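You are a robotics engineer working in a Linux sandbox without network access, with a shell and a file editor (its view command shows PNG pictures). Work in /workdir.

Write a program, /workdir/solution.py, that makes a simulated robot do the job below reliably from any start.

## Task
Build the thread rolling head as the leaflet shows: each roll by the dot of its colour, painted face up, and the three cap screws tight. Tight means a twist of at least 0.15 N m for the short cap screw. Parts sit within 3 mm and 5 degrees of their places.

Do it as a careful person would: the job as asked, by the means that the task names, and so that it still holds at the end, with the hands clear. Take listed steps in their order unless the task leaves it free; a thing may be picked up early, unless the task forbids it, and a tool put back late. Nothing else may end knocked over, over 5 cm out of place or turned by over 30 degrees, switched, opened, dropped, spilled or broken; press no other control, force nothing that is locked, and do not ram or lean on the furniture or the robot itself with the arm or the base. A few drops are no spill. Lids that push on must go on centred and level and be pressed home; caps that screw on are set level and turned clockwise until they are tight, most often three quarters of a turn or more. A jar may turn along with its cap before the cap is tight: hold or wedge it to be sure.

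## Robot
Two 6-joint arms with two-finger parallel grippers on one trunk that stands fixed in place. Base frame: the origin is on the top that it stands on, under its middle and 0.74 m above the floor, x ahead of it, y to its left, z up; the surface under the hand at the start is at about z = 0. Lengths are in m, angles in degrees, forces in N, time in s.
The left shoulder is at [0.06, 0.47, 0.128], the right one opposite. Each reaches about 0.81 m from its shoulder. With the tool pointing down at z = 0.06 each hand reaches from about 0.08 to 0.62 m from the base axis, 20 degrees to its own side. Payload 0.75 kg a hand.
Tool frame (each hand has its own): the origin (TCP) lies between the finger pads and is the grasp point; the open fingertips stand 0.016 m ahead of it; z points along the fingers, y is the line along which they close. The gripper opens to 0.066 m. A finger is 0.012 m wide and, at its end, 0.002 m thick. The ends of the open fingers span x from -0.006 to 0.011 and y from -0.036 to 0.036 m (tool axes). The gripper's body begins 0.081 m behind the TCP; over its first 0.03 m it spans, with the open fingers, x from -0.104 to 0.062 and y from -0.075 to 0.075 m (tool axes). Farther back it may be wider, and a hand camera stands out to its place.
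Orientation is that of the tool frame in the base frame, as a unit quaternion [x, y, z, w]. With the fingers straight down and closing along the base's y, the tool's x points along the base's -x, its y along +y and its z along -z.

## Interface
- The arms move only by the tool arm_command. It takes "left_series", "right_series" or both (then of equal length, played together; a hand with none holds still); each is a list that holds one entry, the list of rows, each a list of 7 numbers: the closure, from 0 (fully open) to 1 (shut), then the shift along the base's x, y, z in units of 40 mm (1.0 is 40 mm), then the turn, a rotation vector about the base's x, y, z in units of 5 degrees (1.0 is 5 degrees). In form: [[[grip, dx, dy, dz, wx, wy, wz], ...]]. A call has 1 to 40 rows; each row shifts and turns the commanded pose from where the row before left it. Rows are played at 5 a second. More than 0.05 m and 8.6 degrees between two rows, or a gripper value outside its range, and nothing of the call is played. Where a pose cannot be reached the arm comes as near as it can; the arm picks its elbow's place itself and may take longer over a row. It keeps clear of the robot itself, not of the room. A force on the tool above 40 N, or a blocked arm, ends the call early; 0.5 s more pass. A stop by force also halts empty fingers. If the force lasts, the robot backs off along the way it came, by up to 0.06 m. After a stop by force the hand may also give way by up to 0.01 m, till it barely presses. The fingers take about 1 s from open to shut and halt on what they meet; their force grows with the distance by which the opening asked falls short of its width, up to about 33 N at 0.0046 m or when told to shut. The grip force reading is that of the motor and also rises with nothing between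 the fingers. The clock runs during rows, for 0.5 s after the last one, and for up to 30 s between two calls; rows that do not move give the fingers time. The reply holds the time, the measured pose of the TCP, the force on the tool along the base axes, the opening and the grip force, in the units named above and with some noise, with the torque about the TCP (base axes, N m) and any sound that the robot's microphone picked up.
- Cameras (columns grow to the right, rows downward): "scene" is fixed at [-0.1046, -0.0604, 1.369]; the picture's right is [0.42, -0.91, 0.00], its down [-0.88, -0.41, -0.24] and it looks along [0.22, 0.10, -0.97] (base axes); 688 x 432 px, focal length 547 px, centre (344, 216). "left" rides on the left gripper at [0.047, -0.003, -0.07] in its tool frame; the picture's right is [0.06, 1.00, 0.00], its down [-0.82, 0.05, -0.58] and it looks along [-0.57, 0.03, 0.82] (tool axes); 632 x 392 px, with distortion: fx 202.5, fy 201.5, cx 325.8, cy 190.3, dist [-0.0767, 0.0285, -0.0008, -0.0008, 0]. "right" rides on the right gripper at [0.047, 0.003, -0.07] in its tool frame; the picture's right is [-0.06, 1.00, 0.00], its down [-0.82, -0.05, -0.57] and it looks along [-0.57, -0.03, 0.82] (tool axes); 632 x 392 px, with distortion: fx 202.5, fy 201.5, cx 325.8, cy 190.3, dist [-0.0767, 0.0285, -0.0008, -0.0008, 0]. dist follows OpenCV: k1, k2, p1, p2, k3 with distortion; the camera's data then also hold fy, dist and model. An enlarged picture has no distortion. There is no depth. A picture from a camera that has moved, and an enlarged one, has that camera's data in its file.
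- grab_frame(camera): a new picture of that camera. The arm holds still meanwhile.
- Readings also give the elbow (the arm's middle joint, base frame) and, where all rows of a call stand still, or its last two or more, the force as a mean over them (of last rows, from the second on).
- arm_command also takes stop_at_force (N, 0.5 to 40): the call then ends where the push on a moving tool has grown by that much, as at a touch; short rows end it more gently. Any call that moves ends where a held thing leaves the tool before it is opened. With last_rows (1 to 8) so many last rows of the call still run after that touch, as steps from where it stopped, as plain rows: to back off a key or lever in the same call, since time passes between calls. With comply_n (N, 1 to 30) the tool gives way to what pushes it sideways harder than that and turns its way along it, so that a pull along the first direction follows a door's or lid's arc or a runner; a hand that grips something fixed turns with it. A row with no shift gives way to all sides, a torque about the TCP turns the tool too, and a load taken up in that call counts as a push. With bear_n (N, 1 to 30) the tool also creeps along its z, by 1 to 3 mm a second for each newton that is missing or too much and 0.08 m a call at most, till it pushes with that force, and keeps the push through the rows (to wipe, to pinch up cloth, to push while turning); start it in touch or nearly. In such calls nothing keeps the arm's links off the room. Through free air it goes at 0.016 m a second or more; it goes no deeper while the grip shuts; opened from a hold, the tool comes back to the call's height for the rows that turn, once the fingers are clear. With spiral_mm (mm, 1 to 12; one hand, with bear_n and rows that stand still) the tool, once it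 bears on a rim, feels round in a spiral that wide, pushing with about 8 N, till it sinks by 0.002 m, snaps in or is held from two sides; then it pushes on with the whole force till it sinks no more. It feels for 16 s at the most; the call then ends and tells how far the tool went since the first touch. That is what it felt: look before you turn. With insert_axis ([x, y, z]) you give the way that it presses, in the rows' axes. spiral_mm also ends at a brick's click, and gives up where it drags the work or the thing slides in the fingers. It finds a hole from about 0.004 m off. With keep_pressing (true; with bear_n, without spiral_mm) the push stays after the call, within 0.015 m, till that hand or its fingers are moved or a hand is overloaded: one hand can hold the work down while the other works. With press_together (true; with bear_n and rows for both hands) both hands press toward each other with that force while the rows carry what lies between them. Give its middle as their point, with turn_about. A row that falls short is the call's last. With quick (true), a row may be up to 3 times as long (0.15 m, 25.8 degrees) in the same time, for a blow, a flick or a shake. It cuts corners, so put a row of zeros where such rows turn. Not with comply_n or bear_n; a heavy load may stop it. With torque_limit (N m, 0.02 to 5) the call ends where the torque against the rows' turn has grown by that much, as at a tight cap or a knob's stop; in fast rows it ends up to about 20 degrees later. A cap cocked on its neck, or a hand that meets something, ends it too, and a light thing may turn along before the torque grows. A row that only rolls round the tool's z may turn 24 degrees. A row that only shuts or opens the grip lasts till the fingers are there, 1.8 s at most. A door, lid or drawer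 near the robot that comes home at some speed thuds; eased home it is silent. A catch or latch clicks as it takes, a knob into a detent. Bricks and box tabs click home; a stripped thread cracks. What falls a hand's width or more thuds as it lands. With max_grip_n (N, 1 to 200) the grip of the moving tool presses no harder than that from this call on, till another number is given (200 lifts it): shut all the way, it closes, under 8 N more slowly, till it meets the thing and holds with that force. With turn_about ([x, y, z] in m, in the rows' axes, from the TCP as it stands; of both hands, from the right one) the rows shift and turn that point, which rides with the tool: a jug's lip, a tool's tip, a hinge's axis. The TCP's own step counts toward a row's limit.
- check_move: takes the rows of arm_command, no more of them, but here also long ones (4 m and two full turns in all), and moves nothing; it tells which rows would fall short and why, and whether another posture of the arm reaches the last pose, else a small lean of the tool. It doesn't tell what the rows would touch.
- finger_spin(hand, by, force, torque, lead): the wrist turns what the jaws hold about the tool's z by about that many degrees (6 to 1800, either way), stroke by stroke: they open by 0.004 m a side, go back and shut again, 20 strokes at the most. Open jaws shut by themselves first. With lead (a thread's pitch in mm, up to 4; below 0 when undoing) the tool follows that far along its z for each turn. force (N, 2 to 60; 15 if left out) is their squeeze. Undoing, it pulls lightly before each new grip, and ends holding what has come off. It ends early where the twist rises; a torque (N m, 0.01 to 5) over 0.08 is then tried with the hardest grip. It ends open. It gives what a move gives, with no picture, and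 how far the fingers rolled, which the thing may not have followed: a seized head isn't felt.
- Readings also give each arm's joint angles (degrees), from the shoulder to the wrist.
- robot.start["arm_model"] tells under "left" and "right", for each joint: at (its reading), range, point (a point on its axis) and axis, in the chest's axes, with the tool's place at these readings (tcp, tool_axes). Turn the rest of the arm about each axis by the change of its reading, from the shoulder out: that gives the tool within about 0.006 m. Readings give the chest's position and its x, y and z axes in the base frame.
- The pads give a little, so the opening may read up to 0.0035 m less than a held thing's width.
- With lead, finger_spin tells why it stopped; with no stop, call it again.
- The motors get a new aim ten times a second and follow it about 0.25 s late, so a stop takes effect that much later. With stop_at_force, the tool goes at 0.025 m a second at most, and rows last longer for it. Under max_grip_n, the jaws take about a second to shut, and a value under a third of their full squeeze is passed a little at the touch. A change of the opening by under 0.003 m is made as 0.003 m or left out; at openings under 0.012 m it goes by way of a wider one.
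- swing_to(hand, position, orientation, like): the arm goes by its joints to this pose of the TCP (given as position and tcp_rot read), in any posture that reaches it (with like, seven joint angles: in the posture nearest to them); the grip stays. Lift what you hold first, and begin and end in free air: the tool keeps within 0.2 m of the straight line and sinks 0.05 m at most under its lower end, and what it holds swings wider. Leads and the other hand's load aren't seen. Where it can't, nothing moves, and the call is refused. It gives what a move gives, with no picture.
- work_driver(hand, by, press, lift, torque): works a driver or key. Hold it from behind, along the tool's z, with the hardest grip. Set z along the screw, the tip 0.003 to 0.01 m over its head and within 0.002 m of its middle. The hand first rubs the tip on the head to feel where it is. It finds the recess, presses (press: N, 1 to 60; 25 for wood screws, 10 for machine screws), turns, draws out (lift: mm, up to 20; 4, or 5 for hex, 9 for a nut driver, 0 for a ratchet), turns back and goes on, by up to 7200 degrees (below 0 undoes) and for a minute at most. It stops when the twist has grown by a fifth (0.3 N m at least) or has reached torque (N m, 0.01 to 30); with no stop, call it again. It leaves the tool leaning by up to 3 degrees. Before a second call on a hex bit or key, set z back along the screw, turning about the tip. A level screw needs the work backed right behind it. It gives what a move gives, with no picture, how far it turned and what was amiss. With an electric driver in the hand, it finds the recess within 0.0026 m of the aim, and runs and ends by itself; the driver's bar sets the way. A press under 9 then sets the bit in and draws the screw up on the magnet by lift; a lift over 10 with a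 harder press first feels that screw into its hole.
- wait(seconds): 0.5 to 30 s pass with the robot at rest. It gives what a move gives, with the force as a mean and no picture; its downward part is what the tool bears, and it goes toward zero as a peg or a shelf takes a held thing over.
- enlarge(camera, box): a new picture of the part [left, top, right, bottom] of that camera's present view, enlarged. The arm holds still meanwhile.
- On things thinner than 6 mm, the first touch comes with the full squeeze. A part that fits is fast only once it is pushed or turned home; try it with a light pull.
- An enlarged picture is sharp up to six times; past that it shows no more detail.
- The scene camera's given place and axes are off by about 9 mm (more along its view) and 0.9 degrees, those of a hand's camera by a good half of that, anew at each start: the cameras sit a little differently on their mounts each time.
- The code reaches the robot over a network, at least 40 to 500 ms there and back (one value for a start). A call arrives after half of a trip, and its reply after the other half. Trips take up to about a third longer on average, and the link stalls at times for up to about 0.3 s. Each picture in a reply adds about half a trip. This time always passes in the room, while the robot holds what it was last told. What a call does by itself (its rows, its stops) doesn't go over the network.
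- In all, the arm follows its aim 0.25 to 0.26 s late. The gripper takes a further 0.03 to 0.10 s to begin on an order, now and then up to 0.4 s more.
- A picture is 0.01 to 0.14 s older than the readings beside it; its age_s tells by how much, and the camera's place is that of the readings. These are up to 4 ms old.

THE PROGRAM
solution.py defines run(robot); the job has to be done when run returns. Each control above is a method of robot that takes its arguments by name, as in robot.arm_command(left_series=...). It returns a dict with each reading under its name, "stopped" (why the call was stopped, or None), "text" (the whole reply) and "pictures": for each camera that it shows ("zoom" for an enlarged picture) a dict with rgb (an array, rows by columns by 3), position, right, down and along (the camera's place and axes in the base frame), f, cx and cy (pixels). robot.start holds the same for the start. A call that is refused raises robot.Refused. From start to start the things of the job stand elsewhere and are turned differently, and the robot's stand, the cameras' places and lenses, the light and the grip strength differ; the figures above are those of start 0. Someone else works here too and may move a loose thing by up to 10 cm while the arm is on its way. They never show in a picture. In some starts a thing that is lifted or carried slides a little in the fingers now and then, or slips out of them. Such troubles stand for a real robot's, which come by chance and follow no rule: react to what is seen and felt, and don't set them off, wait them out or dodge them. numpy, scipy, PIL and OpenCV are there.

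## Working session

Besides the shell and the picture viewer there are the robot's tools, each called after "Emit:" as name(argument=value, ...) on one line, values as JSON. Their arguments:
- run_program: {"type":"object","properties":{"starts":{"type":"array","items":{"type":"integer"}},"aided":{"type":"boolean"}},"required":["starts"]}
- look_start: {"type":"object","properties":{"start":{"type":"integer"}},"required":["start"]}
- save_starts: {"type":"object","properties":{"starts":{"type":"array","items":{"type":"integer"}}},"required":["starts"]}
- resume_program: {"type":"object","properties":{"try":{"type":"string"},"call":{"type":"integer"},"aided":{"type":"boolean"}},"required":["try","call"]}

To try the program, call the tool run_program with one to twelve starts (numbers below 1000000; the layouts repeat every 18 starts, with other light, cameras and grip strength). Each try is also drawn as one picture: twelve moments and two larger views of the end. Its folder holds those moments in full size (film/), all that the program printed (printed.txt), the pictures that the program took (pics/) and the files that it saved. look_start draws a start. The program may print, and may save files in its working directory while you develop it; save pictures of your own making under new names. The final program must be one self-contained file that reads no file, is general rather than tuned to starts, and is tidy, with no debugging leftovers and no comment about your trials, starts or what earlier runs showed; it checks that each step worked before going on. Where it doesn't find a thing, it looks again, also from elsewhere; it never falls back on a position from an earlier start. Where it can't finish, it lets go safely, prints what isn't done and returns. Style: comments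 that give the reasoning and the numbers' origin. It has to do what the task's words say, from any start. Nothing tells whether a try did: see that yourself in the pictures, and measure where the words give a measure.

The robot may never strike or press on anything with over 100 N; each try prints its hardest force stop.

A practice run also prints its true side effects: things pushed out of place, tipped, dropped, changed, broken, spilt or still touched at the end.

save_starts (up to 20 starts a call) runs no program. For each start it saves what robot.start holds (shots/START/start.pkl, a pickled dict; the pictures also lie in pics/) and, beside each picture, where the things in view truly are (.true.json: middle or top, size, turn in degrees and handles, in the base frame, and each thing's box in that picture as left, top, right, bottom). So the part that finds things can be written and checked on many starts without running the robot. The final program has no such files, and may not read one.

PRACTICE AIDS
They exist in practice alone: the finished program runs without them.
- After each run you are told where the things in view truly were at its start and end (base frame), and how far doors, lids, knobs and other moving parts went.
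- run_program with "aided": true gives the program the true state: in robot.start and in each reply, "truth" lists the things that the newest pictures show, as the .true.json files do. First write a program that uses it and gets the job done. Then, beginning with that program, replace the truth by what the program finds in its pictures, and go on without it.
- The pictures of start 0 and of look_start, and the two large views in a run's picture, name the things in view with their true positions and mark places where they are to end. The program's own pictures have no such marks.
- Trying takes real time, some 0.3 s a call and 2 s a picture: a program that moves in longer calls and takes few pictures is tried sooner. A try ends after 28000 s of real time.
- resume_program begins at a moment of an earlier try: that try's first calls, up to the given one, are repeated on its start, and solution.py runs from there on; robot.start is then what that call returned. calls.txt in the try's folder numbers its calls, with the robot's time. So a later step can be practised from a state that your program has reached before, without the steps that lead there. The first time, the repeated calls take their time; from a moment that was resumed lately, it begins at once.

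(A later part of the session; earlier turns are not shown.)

```bash
cd /workdir; cat src/p0_head.py src/p1_arm.py
```

```text
import itertools
from functools import cached_property

import cv2
import numpy as np
from scipy.optimize import least_squares
from scipy.spatial import ConvexHull
from scipy.spatial.transform import Rotation

# Lengths are in m and angles in rad throughout; MM and DEG only make numbers readable.
MM = 0.001
DEG = np.pi / 180
EX, EY, EZ = np.eye(3)


class Trouble(Exception):
    """A step did not work; the caller may look again and repeat it."""


# ---------------------------------------------------------------- small geometry

def unit(v):
    v = np.asarray(v, float)
    return v / np.maximum(np.linalg.norm(v, axis=-1, keepdims=True), 1e-12)


def length(v):
    return np.linalg.norm(v, axis=-1)


def wrap(a):
    return (a + np.pi) % (2 * np.pi) - np.pi


def turn(v):
    """Rotation matrix of a rotation vector."""
    return Rotation.from_rotvec(v).as_matrix()


def rotvec(R):
    return Rotation.from_matrix(R).as_rotvec()


def about(axis, angle):
    """Rotation matrices about one axis, for an angle or an array of angles."""
    return turn(np.multiply.outer(np.ravel(angle), axis)).reshape(np.shape(angle) + (3, 3))


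def heading(a):
    """Level unit vectors at the given angles from the base's x."""
    return np.stack([np.cos(a), np.sin(a), np.zeros_like(a)], -1)


def angle_between(a, b):
    return np.arccos(np.clip(np.sum(unit(a) * unit(b), -1), -1, 1))


def frame_along(z):
    """Some right-handed frame whose third column is z."""
    z = unit(z)
    x = unit(np.cross(EY if abs(z[1]) < 0.9 else EX, z))
    return np.stack([x, np.cross(z, x), z], -1)


class Pose:
    """A rigid placement: position p and rotation matrix R."""

    def __init__(self, p=(0, 0, 0), R=None):
        self.p = np.array(p, float)
        self.R = np.eye(3) if R is None else np.array(R, float)

    def __mul__(self, other):
        return Pose(self(other.p), self.R @ other.R)

    def __call__(self, points):
        return np.asarray(points) @ self.R.T + self.p

    def inverse(self):
        return Pose(-self.p @ self.R, self.R.T)

    def shifted(self, d):
        return Pose(self.p + d, self.R)

    def nudged(self, x):
        """Shifted by x[:3] and turned in place by x[3:], both along its own axes."""
        return self * Pose(x[:3], turn(x[3:]))

    def toward(self, other, t):
        return Pose(self.p + t * (other.p - self.p), turn(t * rotvec(other.R @ self.R.T)) @ self.R)

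    @property
    def axis(self):
        return self.R[:, 2]

    @property
    def yaw(self):
        return np.arctan2(self.R[1, 0], self.R[0, 0])


def flat(x, y, z=0.0, yaw=0.0):
    """A level pose."""
    return Pose((x, y, z), about(EZ, yaw))


def levelled(pose, height):
    """A thing that stands level, with the place that the pose gives it at that height."""
    top = pose(height * EZ)
    return flat(*top[:2], top[2] - height, pose.yaw)


def pointing(yaw, lean=0.0):
    """Tool rotation that points down with its -x side toward yaw, then leans its fingers toward
    that side by lean."""
    return about(EZ, yaw) @ about(EY, np.pi - np.asarray(lean))


class Solid:
    """A convex body, given by its corners; used for what hides what and what would touch what."""

    def __init__(self, corners, planes=None):
        self.corners = np.asarray(corners, float)
        if planes is None:
            planes = np.unique(ConvexHull(self.corners).equations.round(7), axis=0)
        self.planes = planes

    def at(self, pose):
        normals = self.planes[:, :3] @ pose.R.T
        return Solid(pose(self.corners), np.c_[normals, self.planes[:, 3] - normals @ pose.p])

    def gap(self, points):
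        """A lower bound of the points' distances from the solid, negative inside."""
        return (points @ self.planes[:, :3].T + self.planes[:, 3]).max(-1)

    def hides(self, eye, points, grow=0.0):
        """Which of the lines of sight from eye to the points pass through the solid."""
        outside = self.planes[:, :3] @ eye + self.planes[:, 3] - grow
        rate = (points - eye) @ self.planes[:, :3].T
        t = -outside / np.where(np.abs(rate) < 1e-12, 1e-12, rate)
        enter = np.where(rate < 0, t, 0).max(-1)
        leave = np.where(rate >= 0, t, 1).min(-1)
        return enter < np.minimum(leave, 1 - (1.5 * MM + 3 * grow) / length(points - eye))

    def with_shadow(self):
        """The solid with all that lies under it."""
        return Solid(np.vstack([self.corners, self.corners * (1, 1, 0) - 0.05 * EZ]))

    def skin(self, spacing=6 * MM):
        """Points all over the surface, about that far apart."""
        points = []
        for a, b, c in self.corners[ConvexHull(self.corners).simplices]:
            n = int(max(length(a - b), length(b - c), length(c - a)) / spacing * 1.5) + 1
            u, v = np.mgrid[:n + 1, :n + 1].reshape(2, -1) / n
            points.append((a + np.outer(u, b - a) + np.outer(v, c - a))[u + v <= 1 + 1e-9])
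        points = np.vstack(points)
        return points[np.unique(np.round(points / spacing), axis=0, return_index=True)[1]]


def rim(radius, z, centre=(0, 0), count=12):
    a = np.arange(count) * 2 * np.pi / count
    return radius * heading(a) + (centre[0], centre[1], z)


def drum(radius, z0, z1, centre=(0, 0), count=16):
    """An upright cylinder, in mm."""
    return Solid(np.vstack([rim(radius, z, centre, count) for z in (z0, z1)]) * MM)


def brick(xs, ys, zs):
    """A box between pairs of coordinates, in mm."""
    return Solid(np.array([(x, y, z) for x in xs for y in ys for z in zs]) * MM)


# ---------------------------------------------------------------- the arms

# The upper arm is cranked, 0.06 m aside on 0.30 m, so it leads the shoulder's reading by this.
CRANK = np.arctan2(0.06, 0.30)
# Joint ranges of robot.start["arm_model"] less a reserve. The elbow also stays off the stretched
# arm (11 degrees) and the wrist off its singular straight position.
JOINT_LOW = np.array([-172, -101, 28, -172, 8, -172]) * DEG
JOINT_HIGH = np.array([172, 68, 175, 172, 124, 172]) * DEG
# The robot keeps an arm from turning more than 77 degrees toward its trunk (check_move tells).
WAIST_INWARD = 76.7 * DEG
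# A planned pose keeps this far from all these limits, to leave room for corrections.
SPARE = np.array([1.2, 3, 7, 20, 4, 10]) * DEG
FULL_OPENING = 66 * MM
VIEW = (632, 392)                   # a hand camera's picture, in pixels
SQUEEZE = 4.5 * MM                  # the pads give by 3.5 mm at most
TIP = 16 * MM                       # the fingertips stand this far ahead of the TCP


class Arm:
    """One arm: its kinematics, their calibration, and moves that allow for joint friction.

    Poses that go in and out are true poses. The readings are motor angles; `offset` turns them
    into true joint angles, `base` is how the arm truly stands, and `mount` is the camera's true
    pose on the tool.
    """

    def __init__(self, robot, name):
        self.robot, self.name = robot, name
        start = robot.start
        model = start["arm_model"][name]
        points = np.array(model["point"])
        self.shoulder = points[1] + start["chest position"]
        self.links = length(np.diff([points[1], points[3], points[5], model["tcp"]], axis=0))
        # The left arm is the right one mirrored: waist and both rolls count the other way.
        way = np.sign(model["axis"][0][2])
        self.signs = np.array([way, 1, 1, way, 1, way])
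        self.low, self.high = JOINT_LOW.copy(), JOINT_HIGH.copy()
        (self.high if way > 0 else self.low)[0] = way * WAIST_INWARD
        self.offset, self.base = np.zeros(6), Pose()
        self.read(start)
        self.lens = start["pictures"][name]
        self.read_mount = self.nominal(self.q).inverse() * camera_pose(self.lens)
        self.mount = self.read_mount
        self.lose_aim()
        self.closure = 0.0
        self.held = None
        self.cast = None                # its camera's colour shift
        self.calibrated = False
        self.shunned = []               # readings at which something went wrong

    # ---- kinematics

    def chain(self, q):
        """Elbow, wrist, TCP, tool rotation and joint axes for joint angles q (..., 6)."""
        q = np.asarray(q)
        waist = about(EZ, q[..., 0])
        fore = waist @ about(EY, q[..., 1] + q[..., 2])
        rolled = fore @ about(EZ, q[..., 3])
        R = rolled @ about(EY, q[..., 4]) @ about(EZ, q[..., 5])
        elbow = self.shoulder + self.links[0] * (waist @ about(EY, q[..., 1] + CRANK))[..., 2]
        wrist = elbow + self.links[1] * fore[..., 2]
        axes = np.stack([waist[..., 2], waist[..., 1], waist[..., 1], fore[..., 2],
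                         rolled[..., 1], R[..., 2]], -2)
        return elbow, wrist, wrist + self.links[2] * R[..., 2], R, axes

    def nominal(self, q):
        return Pose(*self.chain(q)[2:4])

    def inverse(self, p, R):
        """Joint angles for TCP poses (..., 3) and (..., 3, 3), elbow up; NaN beyond the reach."""
        upper, fore, tool = self.links
        w = p - tool * R[..., 2] - self.shoulder
        span = length(w)
        waist = np.arctan2(w[..., 1], w[..., 0])
        slope = np.arctan2(length(w[..., :2]), w[..., 2])
        far = span >= upper + fore
        span = np.clip(span, 0.02, upper + fore - 1e-9)
        shoulder = slope - np.arccos((upper**2 + span**2 - fore**2) / (2 * upper * span)) - CRANK
        forearm = slope + np.arccos((fore**2 + span**2 - upper**2) / (2 * fore * span))
        M = np.swapaxes(about(EZ, waist) @ about(EY, forearm), -1, -2) @ R
        q = np.stack([waist, shoulder, forearm - shoulder, np.arctan2(M[..., 1, 2], M[..., 0, 2]),
                      np.arccos(np.clip(M[..., 2, 2], -1, 1)),
                      np.arctan2(M[..., 2, 1], -M[..., 2, 0])], -1)
        return np.where(far[..., None], np.nan, q)

    def true(self, q):
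        return self.base * self.nominal(q + self.offset)

    def solve(self, p, R, spare=0.0):
        """The readings at which the tool truly has these poses; NaN where it cannot."""
        q = self.inverse(self.base.inverse()(p), self.base.R.T @ R) - self.offset
        # A joint that has been pushed past a limit may stay there, or the arm could not get away.
        low, high = np.minimum(self.low, self.q - 0.2 * DEG), np.maximum(self.high, self.q + 0.2 * DEG)
        fine = np.all((q > low + spare) & (q < high - spare), -1)
        return np.where(fine[..., None], q, np.nan)

    def tools(self, q):
        """Positions and rotations of the tool for an array of readings."""
        _, _, p, R, _ = self.chain(q + self.offset)
        return self.base(p), self.base.R @ R

    def reaches(self, pose):
        return not np.isnan(self.solve(pose.p, pose.R)[0])

    @property
    def pose(self):
        return self.true(self.q)

    def calibrate(self, views):
        """Find the joints' offsets and the camera's mount from views of one resting thing, each
        the readings and the thing's pose as the camera saw it. Returns the thing's pose in the
        arm's own frame, and the misfit in units of a view's usual error (0.25 mm, 0.12 degrees)."""
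        first = self.nominal(views[0][0]) * self.read_mount * views[0][1]
        level, middle = flat(*first.p[:2], 0, first.yaw), 0.04 * EZ
        # How far each unknown may stray. The waist's offset cannot be told from a turned base.
        spread = np.r_[np.array([0.01, 0.6, 0.6, 2.5, 2, 2.5]) * DEG, 0.003, 0.003, 0.007, [0.5 * DEG] * 3,
                       0.1, 0.1, 0.003, 0.5 * DEG, 0.5 * DEG, 0.5]

        def misses(x):
            x = x * spread
            mount, thing = self.read_mount.nudged(x[6:12]), level.nudged(x[12:])
            seen = [self.nominal(q + x[:6]) * mount * pose for q, pose in views]
            return np.r_[np.ravel([[(s(middle) - thing(middle)) / (0.25 * MM),
                                    rotvec(s.R @ thing.R.T) / (0.12 * DEG)] for s in seen]), x / spread]

        best = least_squares(misses, least_squares(misses, np.zeros(18)).x, loss="soft_l1", f_scale=2)
        x = best.x * spread
        self.offset, self.mount = x[:6], self.read_mount.nudged(x[6:12])
        return level.nudged(x[12:]), np.sqrt(np.mean(best.fun[:-18]**2))

    # ---- readings

    def read(self, reply):
        """Take joint angles from a reply. Their own reading is rounded to 0.1 degree (0.9 mm at
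        the tool), so they are refined with the TCP and the elbow, which read to 0.1 mm."""
        get = lambda key: np.array(reply[f"{self.name}_{key}"], float)
        q = get("joint angles")[[0, 1, 3, 4, 5, 6]] * DEG * self.signs
        elbow, wrist, tcp, R, axes = self.chain(q)
        pivots = np.array([self.shoulder, self.shoulder, elbow, wrist, wrist, wrist])
        at_elbow = np.cross(axes, elbow - pivots) * (np.arange(6) < 2)[:, None]
        A = np.vstack([np.cross(axes, tcp - pivots).T / (0.08 * MM), at_elbow.T / (0.15 * MM),
                       axes.T / (0.06 * DEG), np.eye(6) / (0.04 * DEG)])
        b = np.r_[(get("position") - tcp) / (0.08 * MM), (get("elbow") - elbow) / (0.15 * MM),
                  rotvec(Rotation.from_quat(get("tcp_rot")).as_matrix() @ R.T) / (0.06 * DEG),
                  np.zeros(6)]
        self.q = q + np.linalg.lstsq(A, b, rcond=None)[0]
        self.opening = float(get("gripper_width"))
        self.force, self.torque = get("ft_force"), get("torque")
        self.reply = reply

    def angles_of(self, picture):
        """The readings at the moment of a picture; the arm creeps a little after a move."""
        tool = camera_pose(picture) * self.read_mount.inverse()
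        q = self.inverse(tool.p, tool.R)
        q = self.q + wrap(q - self.q)
        return q if np.all(np.abs(q - self.q) < 3 * DEG) else self.q

    # ---- moves

    def give(self, q):
        """How far each joint sags under the arm's weight, and its slack: how far its aim must lead
        it before friction lets it slide. Both grow with the levers of the links beyond the joint
        (in m); the factors are fitted to commanded and read angles of slow moves."""
        elbow, wrist, tcp, _, axes = self.chain(q)
        upper, fore, hand = (axes @ np.cross(EZ, link) for link in np.diff([self.shoulder, elbow, wrist, tcp], axis=0))
        on_elbow = 0.75 * fore[2] + 0.3 * hand[2]
        on_shoulder = upper[1] + on_elbow
        sag = np.array([0, 2.6 * on_shoulder, 3 * on_elbow, 3 * hand[3], 3 * hand[4], 0])
        slack = np.array([0.15, 0.1 + 1.7 * abs(on_shoulder), 0.36, 0.15, 0.17, 0.09])
        return sag * DEG, slack * DEG

    def lose_aim(self):
        """Where the robot's aim is not known, it is the one at which the arm would rest so."""
        self.aim = self.q - self.give(self.q)[0]

    def play(self, path, touching=False, pause=0):
        """Lead the joints through the readings in path, one row each. Each joint is aimed against
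        its sag, and ahead by its slack in its direction of travel."""
        rows, at, aim, way = [], self.q.copy(), self.aim, np.zeros(6)
        for q in list(path) + [None] * pause:
            new = aim
            if q is not None:
                moving = np.abs(q - at) > 0.01 * DEG
                way, at = np.where(moving, np.sign(q - at), way), np.where(moving, q, at)
                sag, slack = self.give(at)
                new = at - sag + way * slack
            a, b = self.nominal(aim), self.nominal(new)
            shift, spin = (b.p - a.p) / 0.04, rotvec(b.R @ a.R.T) / (5 * DEG)
            # A row may shift by 1.25 units and turn by 1.72, or by 4.8 if it only rolls.
            rolls = np.allclose(new[:5], aim[:5], atol=1e-7)
            parts = int(max(length(shift) / 1.24, length(spin) / (4.7 if rolls else 1.7))) + 1
            rows += [[float(self.closure), *(shift / parts).tolist(), *(spin / parts).tolist()]] * parts
            aim = new
        before = self.q  #DBG
        for i in range(0, len(rows), 40):
            self.read(self.robot.arm_command(**{self.name + "_series": [rows[i:i + 40]]}))
            stop, short = self.reply["stopped"], "out of reach" in self.reply["text"]
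            if stop or short:
                self.robot.say('STOP', stop, [l for l in self.reply['text'].split('\n') if 'reach' in l], self.q / DEG, at / DEG)  #DBG
                self.lose_aim()
                if short:
                    self.shunned.append(at)
                self.feel_load()
                raise Trouble(f"the {self.name} arm was stopped: {stop or 'out of reach'}")
        self.robot.note('play', self.name, at=at, aim=aim, q=self.q, before=before, way=way, touching=touching)  #DBG
        self.aim = aim
        # Half of what the joints ended up off is put down to their aims: a move's own scatter is as
        # large as the lasting error. In touch it is the work that holds a joint back.
        if not touching:
            self.aim = aim + 0.5 * np.abs(way) * (self.q - at)

    def between(self, a, b, step=35 * MM):
        """Rows from readings a to b along a straight line in joint space, easing in and out."""
        ts = np.linspace(0, 1, 9)[:, None]
        _, _, p, R, _ = self.chain(a + ts * (b - a))
        far = length(np.diff(p, axis=0)).max() * 8
        spin = length(rotvec(R[1:] @ np.swapaxes(R[:-1], 1, 2))).max() * 8
        count = int(max(far / step, spin / (7.6 * DEG))) + 1
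        pace = np.ones(count) if count < 3 else np.r_[0.5, np.ones(count - 1), 0.5]
        return list(a + (np.cumsum(pace) / pace.sum())[:, None] * (b - a))

    def line(self, goal, step=25 * MM, start=None):
        """Rows along a straight line of the tool to the pose goal."""
        start = start or self.pose
        count = int(max(length(goal.p - start.p) / step, length(rotvec(goal.R @ start.R.T)) / (7 * DEG))) + 1
        return self.through([start.toward(goal, (k + 1) / count) for k in range(count)])

    def through(self, poses):
        """Rows through these poses of the tool."""
        path = self.solve(np.array([x.p for x in poses]), np.array([x.R for x in poses]))
        if np.isnan(path).any():
            raise Trouble("a pose is out of reach")
        return list(path)

    def ease_to(self, goal, point=np.zeros(3), step=10 * MM, touching=False):
        """A slow straight move that is exact for a point of the tool frame.

        Every joint that moves stops about 0.1 degree off, so the waist and the wrist's joints stay
        as they are if they are nearly right; shoulder and elbow make up for the wrist.
        """
        path = np.array(self.line(goal, step))
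        idle = (np.abs(path - self.q).max(0) < 0.5 * DEG) & (np.arange(6) > 2)
        for q in path:
            place = self.true(q)(point)
            q[idle] = self.q[idle]
            now = self.true(q)(point)
            rates = np.array([self.true(q + 1e-5 * e)(point) - now for e in np.eye(6)[:3]]) / 1e-5
            q[:3] += np.linalg.solve(rates.T, place - now)
        if np.abs(path[:, 0] - self.q[0]).max() * length((goal(point) - self.shoulder)[:2]) < 0.9 * MM:
            path[:, 0] = self.q[0]
        path = [self.q, *path]
        # The first row only takes up the slack, the last is short, and the pause lets it settle.
        path.insert(-1, 0.25 * path[-2] + 0.75 * path[-1])
        path[0] = self.q + np.clip(path[1] - self.q, -0.011 * DEG, 0.011 * DEG)
        self.play(path, touching, pause=3)

    def off_by(self, goal, point=np.zeros(3)):
        return self.pose(point) - goal(point)

    def trim(self, goal, point, across):
        """Turn the waist till a point of the tool is that near to its goal's bearing. The waist
        rests while the tool moves up or down, so this lasts."""
        for _ in range(7):
            now, there = ((pose(point) - self.shoulder)[:2] for pose in (self.pose, goal))
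            angle = wrap(np.arctan2(*there[::-1]) - np.arctan2(*now[::-1]))
            self.robot.say('    trim', angle * length(now) / MM, self.off_by(goal, point) / MM)  #DBG
            if abs(angle) * length(now) < across:
                break
            self.play([self.q + angle * np.eye(6)[0]], pause=2)
            across *= 1.1

    def settle(self, goal, point, low, across):
        """Bring a point of the tool the last few mm to its goal: at most 1.3 mm higher, that much
        lower and that far aside. Each move scatters by about as much, so it may take several. The
        last is always downward, which is the most exact."""
        for leniency in np.linspace(1, 1.5, 6):
            off = self.off_by(goal, point) / leniency
            if -low < off[2] < 1.3 * MM and length(off[:2]) < across:
                break
            if off[2] < 0:
                self.ease_to(goal.shifted(4 * MM * EZ), point, 4 * MM)
            self.ease_to(goal, point, 4 * MM)
            self.robot.say('    settle', self.off_by(goal, point) / MM)  #DBG
            if length(self.off_by(goal, point)) > 9 * MM:
                raise Trouble(f"something is in the way of the {self.name} hand")

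    def roll_to(self, reading):
        """Roll the tool about its z alone, which goes three times as fast as other turns."""
        angle = reading - self.q[5]
        angles = np.linspace(0, angle, int(abs(angle) / (23 * DEG)) + 2)
        angles[0] = 0.02 * DEG * np.sign(angle)
        self.play(self.q + np.outer(angles, np.eye(6)[5]), touching=True)

    def roll_room(self):
        """The readings of the last joint between which the tool may roll where it is."""
        ends = self.q[5] + np.sort(self.reply[f"{self.name} joints allow a turn about the tool's z of"]) * DEG
        return np.clip(ends + (10 * DEG, -10 * DEG), -160 * DEG, 160 * DEG)

    def set_opening(self, opening):
        """Open or shut the fingers; they halt on what they meet."""
        self.closure = np.clip(1 - opening / FULL_OPENING, 0, 1)
        self.play([], pause=3)

    def feel_load(self):
        """Give the load up as lost if the fingers have shut farther than its width allows."""
        if self.held and self.opening < self.held.shape.width - SQUEEZE:
            self.held = None

    # ---- its camera

    def shoot(self, box):
        """An enlarged picture of the box (left, top, right, bottom), moved to fit the view."""
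        box, size = np.reshape(box, (2, 2)), np.array(VIEW)
        box = box - np.minimum(box[0], 0) - np.maximum(box[1] - size, 0)
        reply = self.robot.enlarge(camera=self.name, box=np.clip(box, 0, size).astype(int).ravel().tolist())
        return Shot(reply["pictures"]["zoom"], self)

    def shoot_at(self, points, margin):
        """An enlarged picture that holds the points with a margin around them."""
        v = (self.pose * self.mount).inverse()(np.atleast_2d(points))
        depth = np.maximum(v[:, 2:], 0.03)
        xy = np.clip(v[:, :2] / depth, -1.8, 1.8)
        r2 = np.sum(xy**2, 1, keepdims=True)
        k1, k2 = self.lens["dist"][:2]
        pixels = xy * (1 + k1 * r2 + k2 * r2**2) * self.lens["f"] + (self.lens["cx"], self.lens["cy"])
        pad = self.lens["f"] * margin / depth
        low, high = (pixels - pad).min(0), (pixels + pad).max(0)
        half = np.array(VIEW) / 2 * np.clip(((high - low) / VIEW).max(), 1 / 6, 1)  # sharp up to six times
        return self.shoot([(low + high) / 2 - half, (low + high) / 2 + half])


def camera_pose(picture):
    """A picture's given camera pose, with x right, y down and z along the view."""
    U, _, V = np.linalg.svd(np.array([picture["right"], picture["down"], picture["along"]]).T)
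    return Pose(picture["position"], U @ V)
```

```bash
cd /workdir; cat src/p5_bench.py src/p6_plan.py src/p7_look.py
```

```text
# ---------------------------------------------------------------- what is where

FINGER_SKIN = FINGER.skin(5 * MM)
HAND_SKIN = np.vstack([solid.skin(16 * MM) for solid in HAND])
FAR = 30 * MM           # gaps wider than this are all the same
# The leaflet's steps. A seat is known by its key: the part's shape and the spindle's or post's number.
STEPS = [[(shape, i) for i, shape in enumerate(shapes)] for shapes in ([SPINDLE] * 3, [RING] * 3, ROLLS, [PLATE], [SCREW] * 3)]
PARTS = [shape for keys in STEPS for shape, _ in keys]
THE_PLATE = (PLATE, 0)
THREAD = 8 * MM         # how far a screw that rests on its thread is above its seat


def hand_points(opening, load=None):
    """Points on the hand and its load in the tool frame, and the gap that each must keep: little
    at the fingertips, which are placed exactly, more where the hand's shape is only roughly known."""
    finger = FINGER_SKIN + opening / 2 * EY
    points = np.vstack([finger, finger * (1, -1, 1), HAND_SKIN] + ([load.pose(load.shape.skin)] if load else []))
    return points, np.interp(points[:, 2], (-0.08, -0.03, TIP), (8 * MM, 1.5 * MM, 1 * MM))


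def seat(shape, i):
    """The pose of a part in the finished head, at the i-th spindle or post, in the body's frame."""
    place, z = {SPINDLE: (SEATS[i], BODY_TOP - JOURNAL), RING: (SEATS[i], BODY_TOP), PLATE: ((0, 0), POST_TOP),
                SCREW: (POSTS[i], POST_TOP + PLATE_TOP - SHANK)}.get(shape, (SEATS[i], BODY_TOP + RING_HEIGHT))
    return Pose(np.r_[place, z] * MM)


def unscrewed(key):
    """The pose of a part that has just been put on: a screw still stands above its seat."""
    return seat(*key).shifted(THREAD * EZ * (key[0] is SCREW))


class Bench:
    """The things on the bench as they were last seen, and the head as far as it is built."""

    def __init__(self, arms):
        self.fixed = [Thing(TRUNK, Pose())] + [Thing(STAND, flat(*arm.shoulder[:2])) for arm in arms]
        self.arms, self.things = arms, [Thing(UNSEEN, Pose())]
        self.head = None
        self.mounted = {}       # (shape, i): the part, in the body's frame

    def all_of(self, shape):
        return [thing for thing in self.things if thing.shape is shape]

    def choices(self, shape):
        """The loose parts of a kind; a lying spindle twice, as either end may be its top."""
        things = self.all_of(shape)
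        over = Pose(2 * shape.middle, about(EY, np.pi))
        return things + [Thing(shape, t.pose * over) for t in things if shape is SPINDLE and lying(t.pose)]

    def count(self, shape):
        """How many things of a kind are known: on the bench, on the head or in a hand."""
        known = self.things + list(self.mounted.values()) + [arm.held for arm in self.arms if arm.held]
        return sum(thing.shape is shape for thing in known)

    def missing(self):
        """The kinds of things that must be somewhere but have not all been seen."""
        wanted = PARTS + [SPINDLE_BLOCK, SCREW_BLOCK, LEAFLET]
        return [shape for shape in dict.fromkeys(wanted) if self.count(shape) < wanted.count(shape)]

    def forget(self):
        """Drop the loose parts, which are to be found anew. The blocks and the leaflet stay in the
        way where they were, until they are seen again."""
        self.things = [Thing(t.shape, t.pose) for t in self.things if t.shape in (SPINDLE_BLOCK, SCREW_BLOCK, LEAFLET)]

    def note(self, thing):
        """Take in a sighting; of two sightings of one thing the better stays."""
        single = PARTS.count(thing.shape) < 2
        same = [t for t in self.all_of(thing.shape) if single or length(t.centre - thing.centre) < 12 * MM]
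        if all(t.quality < thing.quality for t in same):
            self.things = [t for t in self.things if t not in same] + [thing]

    def swap(self, old, new=None):
        self.things = [t for t in self.things if length(t.centre - old.centre) > 1 * MM] + ([new] if new else [])

    def step(self):
        """The seats of the leaflet's first step that is not finished, or else of its last."""
        return next((keys for keys in STEPS if any(key not in self.mounted for key in keys)), STEPS[-1])

    def open_seats(self):
        """The seats at which the next part may go on."""
        keys = [key for key in self.step() if key not in self.mounted]
        return [key for key in keys if key[0] is keys[0][0]]

    def height(self, key):
        """How far a part on the head is above its seat."""
        return self.mounted[key].pose.p[2] - seat(*key).p[2]

    def head_shape(self):
        """The body with what it carries. These parts have play, so only its own edges are used."""
        solids = [solid for part in self.mounted.values() for solid in part.solids]
        edges = BODY.top
        for solid in solids:
            edges = edges[solid.gap(edges[:, 0] + 0.5 * MM * EZ) > 0]
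        return Shape("head", BODY.solids + solids, [edges], hiding=BODY.hiding + solids)

    def mount(self, key, pose=None):
        """Count a part as on the head, at a pose in the body's frame; with none, as not on it."""
        self.mounted.pop(key, None)
        if pose:
            self.mounted[key] = Thing(key[0], pose)
        self.head = Thing(self.head_shape(), self.head.pose)

    def solids_near(self, thing):
        """What might hide pieces of a thing."""
        others = [t for t in self.things + [self.head] if t and t is not thing and t.shape.name != "unseen"]
        return [solid for t in others if 2 * MM < length(t.centre - thing.centre) < 0.16 for solid in t.solids]

    def free_places(self, shape, but=None):
        """Places on the bench with room for a part and the fingers, the most central first."""
        spots = np.array([(x, y, 5 * MM) for x in np.arange(0.18, 0.45, 0.02) for y in np.arange(-0.2, 0.42, 0.02)])
        others = [t for t in self.fixed + self.things + [self.head] if t is not but]
        room = np.min([solid.gap(spots) for t in others for solid in t.obstacles], 0)
        spots = spots[room > length((shape.corners - shape.middle)).max() + 25 * MM]
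        return sorted(spots, key=lambda spot: length(spot[:2] - (0.30, 0.04)))

    def room(self, p, R, hand, but=None):
        """For tool poses (n, 3) and (n, 3, 3): how much farther than it must the hand stays from
        the bench and from all the things but one."""
        points, reserve = hand
        at = (points @ np.swapaxes(R, 1, 2) + p[:, None]).reshape(-1, 3)
        gaps = np.minimum(at[:, 2], FAR)
        for thing in self.fixed + self.things + [self.head]:
            if thing is None or thing is but:
                continue
            corners = thing.pose(thing.shape.corners)
            low, high = corners.min(0) - FAR, corners.max(0) + FAR
            near = np.flatnonzero((at[:, 2] < high[2]) & (at[:, 0] > low[0]) & (at[:, 0] < high[0])
                                  & (at[:, 1] > low[1]) & (at[:, 1] < high[1]))
            for solid in thing.obstacles if len(near) else ():
                gaps[near] = np.minimum(gaps[near], solid.gap(at[near]))
        return (gaps.reshape(len(p), len(points)) - reserve).min(1, initial=FAR)


# ---------------------------------------------------------------- choosing poses and ways

RISE = 65 * MM                  # the hand comes and goes straight up and down by at least this
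TO_TAKE, TO_LET_GO = 10 * MM, 6 * MM        # how much wider than a part the fingers open
CLEAR = 12 * MM                 # kept from everything in fast moves, which cut corners
LOOK = unit([-0.15, 0, 1])      # the middle of what the camera sees past the fingers, in the tool frame
SPINS = np.arange(24) * 15 * DEG


def costs(bench, arm, p, R, hand, but=None):
    """What speaks against each of the tool poses for taking or leaving a part; inf: impossible."""
    q = arm.solve(p, R, SPARE)
    lean = angle_between(R[:, :, 2], -EZ)
    fine = ~np.isnan(q[:, 0] + arm.solve(p + RISE * EZ, R, SPARE / 2)[:, 0]) & (lean < 62 * DEG)
    cost = np.full(len(p), np.inf)
    q, room = q[fine], bench.room(p[fine], R[fine], hand, but)
    cost[fine] = ((lean[fine] / (25 * DEG))**2 + 4 * np.maximum(1 - room / (3.5 * MM), 0) + np.where(room < 0, np.inf, 0)
                  + np.maximum(1 - room / (15 * MM), 0) + (q[:, 3] / (70 * DEG))**2 + (q[:, 5] / (140 * DEG))**4
                  + np.maximum(1 - q[:, 4] / (35 * DEG), 0) * 8 + (np.maximum(70 * DEG - q[:, 2], 0) / (12 * DEG))**2
                  + (np.maximum(q[:, 2] - 140 * DEG, 0) / (6 * DEG))**2
                  + sum(12 * np.exp(-(length(q - bad) / (15 * DEG))**2) for bad in arm.shunned))
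    return cost


def grasps(bench, arm, thing):
    """The ways to take a part, the best first: each its cost, its kind and the tool's pose in the
    part's frame. Ways of one kind differ only by a turn under which the part looks the same."""
    shape, pose = thing.shape, thing.pose
    spin, lean = (x.ravel() for x in np.meshgrid(SPINS, np.arange(-24, 24) * 7.5 * DEG))
    kinds = np.arange(len(spin)) // 24 * 24 + (np.arange(len(spin)) % 8 if shape is PLATE else 0)
    if lying(pose):                 # the fingers must close level, across it
        spin = spin + np.arctan2(pose.R[2, 1], pose.R[2, 0])
    R = pose.R @ pointing(spin, lean)
    level = (np.abs(R[:, 2, 1]) < 0.13) & (R[:, 2, 2] < -0.45)
    R, kinds = R[level], kinds[level]
    p = pose(shape.grip) - R @ PINCH
    # A low part is taken a little higher if a corner of the fingertips would touch the bench.
    p[:, 2] += np.clip(2 * MM - p[:, 2] - (FINGER.corners @ R[:, 2].T).min(0), 0, 2.5 * MM)
    cost = costs(bench, arm, p, R, hand_points(shape.width + TO_TAKE))
    return [(cost[k], kinds[k], pose.inverse() * Pose(p[k], R[k])) for k in np.argsort(cost) if cost[k] < np.inf]


def placing(bench, arm, shape, hold, target, but=None, graze=0.0):
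    """The best way to leave a part, held so, at a target: its cost and the part's pose there.
    graze is how much nearer to things the hand may come than is planned for otherwise."""
    poses = [target * flat(0, 0, 0, spin) for spin in (THIRDS if shape is PLATE else SPINS)]
    if lying(target):
        drop = [abs((pose * hold).R[2, 1]) for pose in poses]
        poses = [pose for pose, d in zip(poses, drop) if d < min(drop) + 0.05]
    tools = [pose * hold for pose in poses]
    points, reserve = hand_points(shape.width + TO_LET_GO)
    cost = costs(bench, arm, np.array([t.p for t in tools]), np.array([t.R for t in tools]),
                 (points, reserve - graze), but)
    return cost.min(), poses[np.argmin(cost)]


def transfer(bench, arm, thing, target, ways=None):
    """The best hold with which an arm can both take a part and leave it at a target: its cost and
    the tool's pose in the part's frame."""
    best, tried = (np.inf, None), set()
    for cost, kind, hold in grasps(bench, arm, thing) if ways is None else ways:
        if cost >= best[0]:
            break
        if kind not in tried:
            tried.add(kind)
            best = min(best, (cost + placing(bench, arm, thing.shape, hold, target, thing)[0], hold), key=lambda b: b[0])
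    return best


def route(bench, arm, goal):
    """Rows to the pose goal: straight up as far as needed, across, and straight down."""
    hand, here = hand_points(arm.opening, arm.held), arm.pose
    step = (25 if arm.held else 35) * MM

    def raised(pose, level):
        higher = [pose.shifted(up * EZ) for up in np.arange(max(level - pose.p[2], 0), 0, -0.01)]
        return next((x for x in higher if arm.reaches(x)), pose)

    if not arm.reaches(goal):
        raise Trouble("a pose is out of reach")
    for detour, level in itertools.product((False, True), (0, 0.06, 0.09, 0.12, 0.15, 0.18, 0.22, 0.26, 0.32)):
        start, end = raised(here, level), raised(goal, level)
        stops = [arm.q if start is here else arm.solve(start.p, start.R), arm.solve(end.p, end.R)]
        if detour:                  # by way of a pose over the middle of the bench
            stops.insert(1, arm.solve(np.array([0.28, arm.shoulder[1] / 2, 0.28]), pointing(0)))
        legs = list(zip(stops, stops[1:]))
        checked = np.array([stops[0]] + [q for a, b in legs for q in arm.between(a, b, 15 * MM)])
        if bench.room(*arm.tools(checked), hand).min() < CLEAR:
            continue
        try:
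            return ((arm.line(start, step) if start is not here else []) + [q for a, b in legs for q in arm.between(a, b, step)]
                    + (arm.line(goal, 20 * MM, end) if end is not goal else []))
        except Trouble:
            continue
    raise Trouble("there is no free way")


def views(bench, arm, point, distances, tilts, asides=(0,)):
    """Readings at which the camera sees a point from these distances and tilts (degrees), that far
    aside in its picture, with the hand well clear; and each one's distance and tilt."""
    yaw, way, tilt, aside, far = (x.ravel() for x in np.meshgrid(
        np.arange(12) * 30 * DEG, np.arange(8) * 45 * DEG, np.multiply(tilts, DEG), np.multiply(asides, DEG), distances))
    R = turn(heading(way) * tilt[:, None]) @ pointing(yaw, np.arcsin(LOOK[0]))
    p = point - far[:, None] * (R @ about(EX, aside) @ LOOK) - R @ arm.mount.p
    q = arm.solve(p, R, SPARE)
    fine = (np.abs(q[:, 3]) < 75 * DEG) & (q[:, 4] > 25 * DEG) & (np.abs(q[:, 5]) < 140 * DEG) & ((tilt > 0) | (way == 0))
    fine &= (q[:, 1] > -35 * DEG) & (length((p - arm.shoulder)[:, :2]) > 0.16)      # else it folds onto itself
    for bad in arm.shunned:
        fine &= length(q - bad) > 15 * DEG
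    fine[fine] = bench.room(p[fine], R[fine], [x[::4] for x in hand_points(FULL_OPENING, arm.held)]) > 1.7 * CLEAR
    return q[fine], far[fine], tilt[fine]


def varied_views(bench, arm, point, count=8):
    """Views for the calibration: each as unlike the others as can be in its joint angles, and near."""
    q, far, _ = views(bench, arm, point, (0.17, 0.24, 0.32, 0.42), (12, 27, 42))
    if len(q) < 10 * count:         # the point is far from this arm
        q, far, _ = views(bench, arm, point, (0.24, 0.32, 0.42, 0.52), (0, 14, 28, 42), (-30, -15, 0, 15, 30))
    if len(q) < count:
        raise Trouble(f"the {arm.name} camera cannot look at the body")
    scaled, chosen = q * (1, 1, 1, 1, 1, 0.5), [np.argmin(far)]
    while len(chosen) < count:
        chosen.append(np.argmax(length(scaled[:, None] - scaled[chosen]).min(1) / far**0.7))
    return [arm.true(x) for x in sorted(q[chosen], key=lambda x: x[5])]


def vantage(bench, arm, near):
    """A pose like near, but shifted so that the camera sees enough of the head past the load, and
    the load against the mat rather than against the head."""
    ahead = unit(near.R[:, 0] * (1, 1, 0))
    shifts = [x * ahead + y * np.cross(EZ, ahead) + z * EZ for x, y, z in
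              itertools.product((0, -0.03, -0.06, 0.04), (0, -0.05, 0.05, -0.08, 0.08, -0.12, 0.12), (0, 0.04, 0.09))]
    poses = [near.shifted(d) for d in shifts if arm.reaches(near.shifted(d))] or [near]
    room = bench.room(np.array([x.p for x in poses]), np.array([x.R for x in poses]), hand_points(arm.opening, arm.held))
    backdrop = drum(57, 0, 80).at(bench.head.pose)

    def merit(pose):
        view = View(arm, pose)
        beyond = view.on_level(view.project(pose(arm.held.pose(arm.held.shape.corners))), 0)
        return (min(view.visible(bench.head.shape, bench.head.pose)[1], 0.3) - length(pose.p - near.p)
                - 0.3 * backdrop.hides(view.camera.p, beyond).mean())

    return max([near] + [pose for pose, free in zip(poses, room) if free > CLEAR], key=merit)


# ---------------------------------------------------------------- moving and looking

# The picture above the open fingers, in zooms that overlap by a block's length.
ZOOMS = [[left, 0, left + 340, 211] for left in (10, 150, 290)]


class Looking:
    """Both arms at the bench: how they get about, calibrate themselves and find the things."""

    def __init__(self, robot):
        self.robot = robot
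        self.left, self.right = self.arms = Arm(robot, "left"), Arm(robot, "right")
        self.bench = Bench(self.arms)
        self.parked = set()

    def go(self, arm, goal):
        """Bring a hand to a pose, with the other one out of the way. Empty fingers end as wide
        open as there is room for, since they then hide the least."""
        for other in self.arms:
            if other is not arm:
                self.park(other)
        self.parked.discard(arm)
        wide = arm.opening if arm.held else max(
            (FULL_OPENING, 50 * MM, 35 * MM, 20 * MM),
            key=lambda opening: min(self.bench.room(goal.p[None], goal.R[None], hand_points(opening))[0], 5 * MM))
        if wide < arm.opening - 3 * MM:
            arm.set_opening(wide)
        arm.play(route(self.bench, arm, goal))
        if wide > arm.opening + 3 * MM:
            arm.set_opening(wide)

    def park(self, arm):
        if arm not in self.parked:
            arm.play(route(self.bench, arm, Pose((0.28, 1.05 * arm.shoulder[1], 0.27), pointing(0))))
            self.parked.add(arm)

    def gets_to(self, arm, view):
        """Go to a pose to look from; one that cannot be had is done without."""
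        try:
            self.go(arm, view)
        except Trouble:
            return False
        return True

    def pictures_from(self, arm, pose):
        return [arm.shoot(box) for box in ZOOMS] if self.gets_to(arm, pose) else []

    def sweep(self, arm):
        """Pictures of the arm's side of the bench, in three strips that overlap."""
        y = 0.28 if arm is self.left else -0.17
        return [shot for x, lean in ((0.38, 12), (0.30, -2), (0.20, -7))
                for shot in self.pictures_from(arm, Pose((x, y, 0.33), pointing(0, lean * DEG)))]

    def closer_pictures(self):
        """Pictures of the bench piece by piece, from other sides than the sweep's."""
        for arm, ys in ((self.left, (0.08, 0.28, 0.48)), (self.right, (-0.02, -0.22, -0.42))):
            for y, x in itertools.product(ys, (0.46, 0.29, 0.12)):
                q, far, tilt = views(self.bench, arm, np.array([x, y, 0]), (0.33, 0.42), (0, 12, 27))
                if len(q):
                    turned = np.abs(arm.tools(q)[1][:, 0, 0])
                    best = np.argmin(tilt + far + 0.3 * turned + 0.05 * length(q - arm.q))
                    yield self.pictures_from(arm, arm.true(q[best]))

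    def close_ups(self, point, radius, count=3):
        """Close pictures of a place, each from another side. The arms move on only when the next
        one is asked for."""
        options = [(arm, arm.true(q), far / 0.2 + length(q - arm.q) / 5 + bool(arm.held)) for arm in self.arms
                   for q, far, _ in zip(*views(self.bench, arm, point, (0.19, 0.25, 0.33), (15, 30, 42)))]
        sides = np.array([(tool * arm.mount).p - point for arm, tool, _ in options])
        novelty = np.full(len(options), 70 * DEG)
        for _ in range(count if options else 0):
            best = np.argmin([cost + (arm in self.parked) for arm, _, cost in options] - 3 * novelty)
            novelty = np.minimum(novelty, angle_between(sides, sides[best]))
            arm, tool, _ = options[best]
            if self.gets_to(arm, tool):
                yield arm.shoot_at(point, radius)

    def find_head(self, shots):
        """The best sighting of the head in the pictures, and the picture that gave it."""
        bench, shape = self.bench, self.bench.head_shape()
        rolls = [i for i, roll in enumerate(ROLLS) if (roll, i) in bench.mounted]
        found = []
        for shot in shots:
            unmoved = bench.head and best_of([fit(shot, shape, bench.head.pose, ON_BENCH, 3 * MM, 8 * MM)], 0.75, 0.25)
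            found += [(head, shot) for head in unmoved or find_body(shot, shape, rolls)]
        return max(found, key=lambda pair: pair[0].quality, default=(None, None))

    def calibrate(self, arm, place):
        """Calibrate an arm on views of the body; returns the body's pose in the arm's own frame."""
        seen = []
        for pose in varied_views(self.bench, arm, place):
            if self.gets_to(arm, pose):
                head, shot = self.find_head([arm.shoot_at(place, 85 * MM)])
                if head:
                    seen.append((shot.q, shot.camera.inverse() * head.pose))
        if len(seen) >= 6:
            body, misfit = arm.calibrate(seen)
            self.robot.say('calibrated', arm.name, len(seen), misfit, arm.offset / DEG)  #DBG
            if misfit < 2:
                return body
        raise Trouble(f"the {arm.name} arm's views of the body do not agree")

    def get_bearings(self):
        """Calibrate both arms; returns the sweeps that were taken for it."""
        for arm in self.arms:
            arm.offset, arm.base, arm.mount = np.zeros(6), Pose(), arm.read_mount
        shots = self.sweep(self.left)
        for pictures in itertools.chain([shots], self.closer_pictures()):
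            head, first = self.find_head(pictures)
            if head:
                break
        else:
            raise Trouble("the body is nowhere to be seen")
        shots += self.sweep(self.right)
        self.robot.tag = 'cal'  #DBG
        for_right, for_left = (self.calibrate(arm, head.centre) for arm in (self.right, self.left))
        # From here on the body stands level on z = 0, where the left arm sees it.
        body = flat(*for_left.p[:2], 0, for_left.yaw)
        self.left.base, self.right.base = body * for_left.inverse(), body * for_right.inverse()
        # That holds for both arms only if it has stayed put since its first picture.
        then = first.arm.true(first.q) * first.arm.mount * first.camera.inverse() * head.pose
        self.robot.say('body', body.p / MM, body.yaw / DEG, 'then', (then.p - body.p) / MM, wrap(then.yaw - body.yaw) / DEG, 'right base', (self.right.base(body.p) - body.p) / MM, rotvec(self.right.base.R) / DEG)  #DBG
        if length((then.p - body.p)[:2]) > 6 * MM or abs(wrap(then.yaw - body.yaw)) > 2.5 * DEG:
            raise Trouble("the body was moved during the calibration")
        self.bench.head = Thing(head.shape, body)
        for arm in self.arms:
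            arm.calibrated = True
            self.robot.note('cal', arm.name, offset=arm.offset, mount=arm.mount, base=arm.base)  #DBG
        for shot in shots:
            shot.locate(shot.arm.true(shot.q))
        return shots

    def survey(self):
        """Find the head and the loose things anew; returns the pictures."""
        self.robot.tag = 'survey'  #DBG
        bench = self.bench
        shots = self.sweep(self.left) + self.sweep(self.right) if self.left.calibrated else self.get_bearings()
        self.robot.tag = 'survey'  #DBG
        for pictures in itertools.chain([shots], self.closer_pictures()):
            head, _ = self.find_head(pictures)
            if head:
                break
        else:
            raise Trouble("the head is nowhere to be seen")
        bench.head = Thing(head.shape, levelled(head.pose, BODY_TOP * MM))
        bench.forget()
        bench.things += [] if bench.all_of(LEAFLET) else find_leaflet(shots)
        for shot in shots:
            self.take_in(shot)
        self.robot.say('survey: missing', [s.name for s in bench.missing()], 'head', bench.head.pose.p / MM, head.support, ' '.join(f'{t.shape.name}({t.centre[0]*1e3:.0f},{t.centre[1]*1e3:.0f})' for t in bench.things))  #DBG
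        return shots

    def take_in(self, shot):
        """Note the loose things in a picture, but for what is seen on the head or on the leaflet."""
        bench = self.bench
        screens = [solid for thing in bench.all_of(LEAFLET)[:1] + [bench.head] for solid in thing.solids]
        for thing in find_loose(shot):
            if shot.sees(thing.centre[None], screens)[0]:
                bench.note(thing)
        for holder in bench.all_of(SPINDLE_BLOCK) + bench.all_of(SCREW_BLOCK):
            for thing in find_standing(shot, holder):
                bench.note(thing)
```

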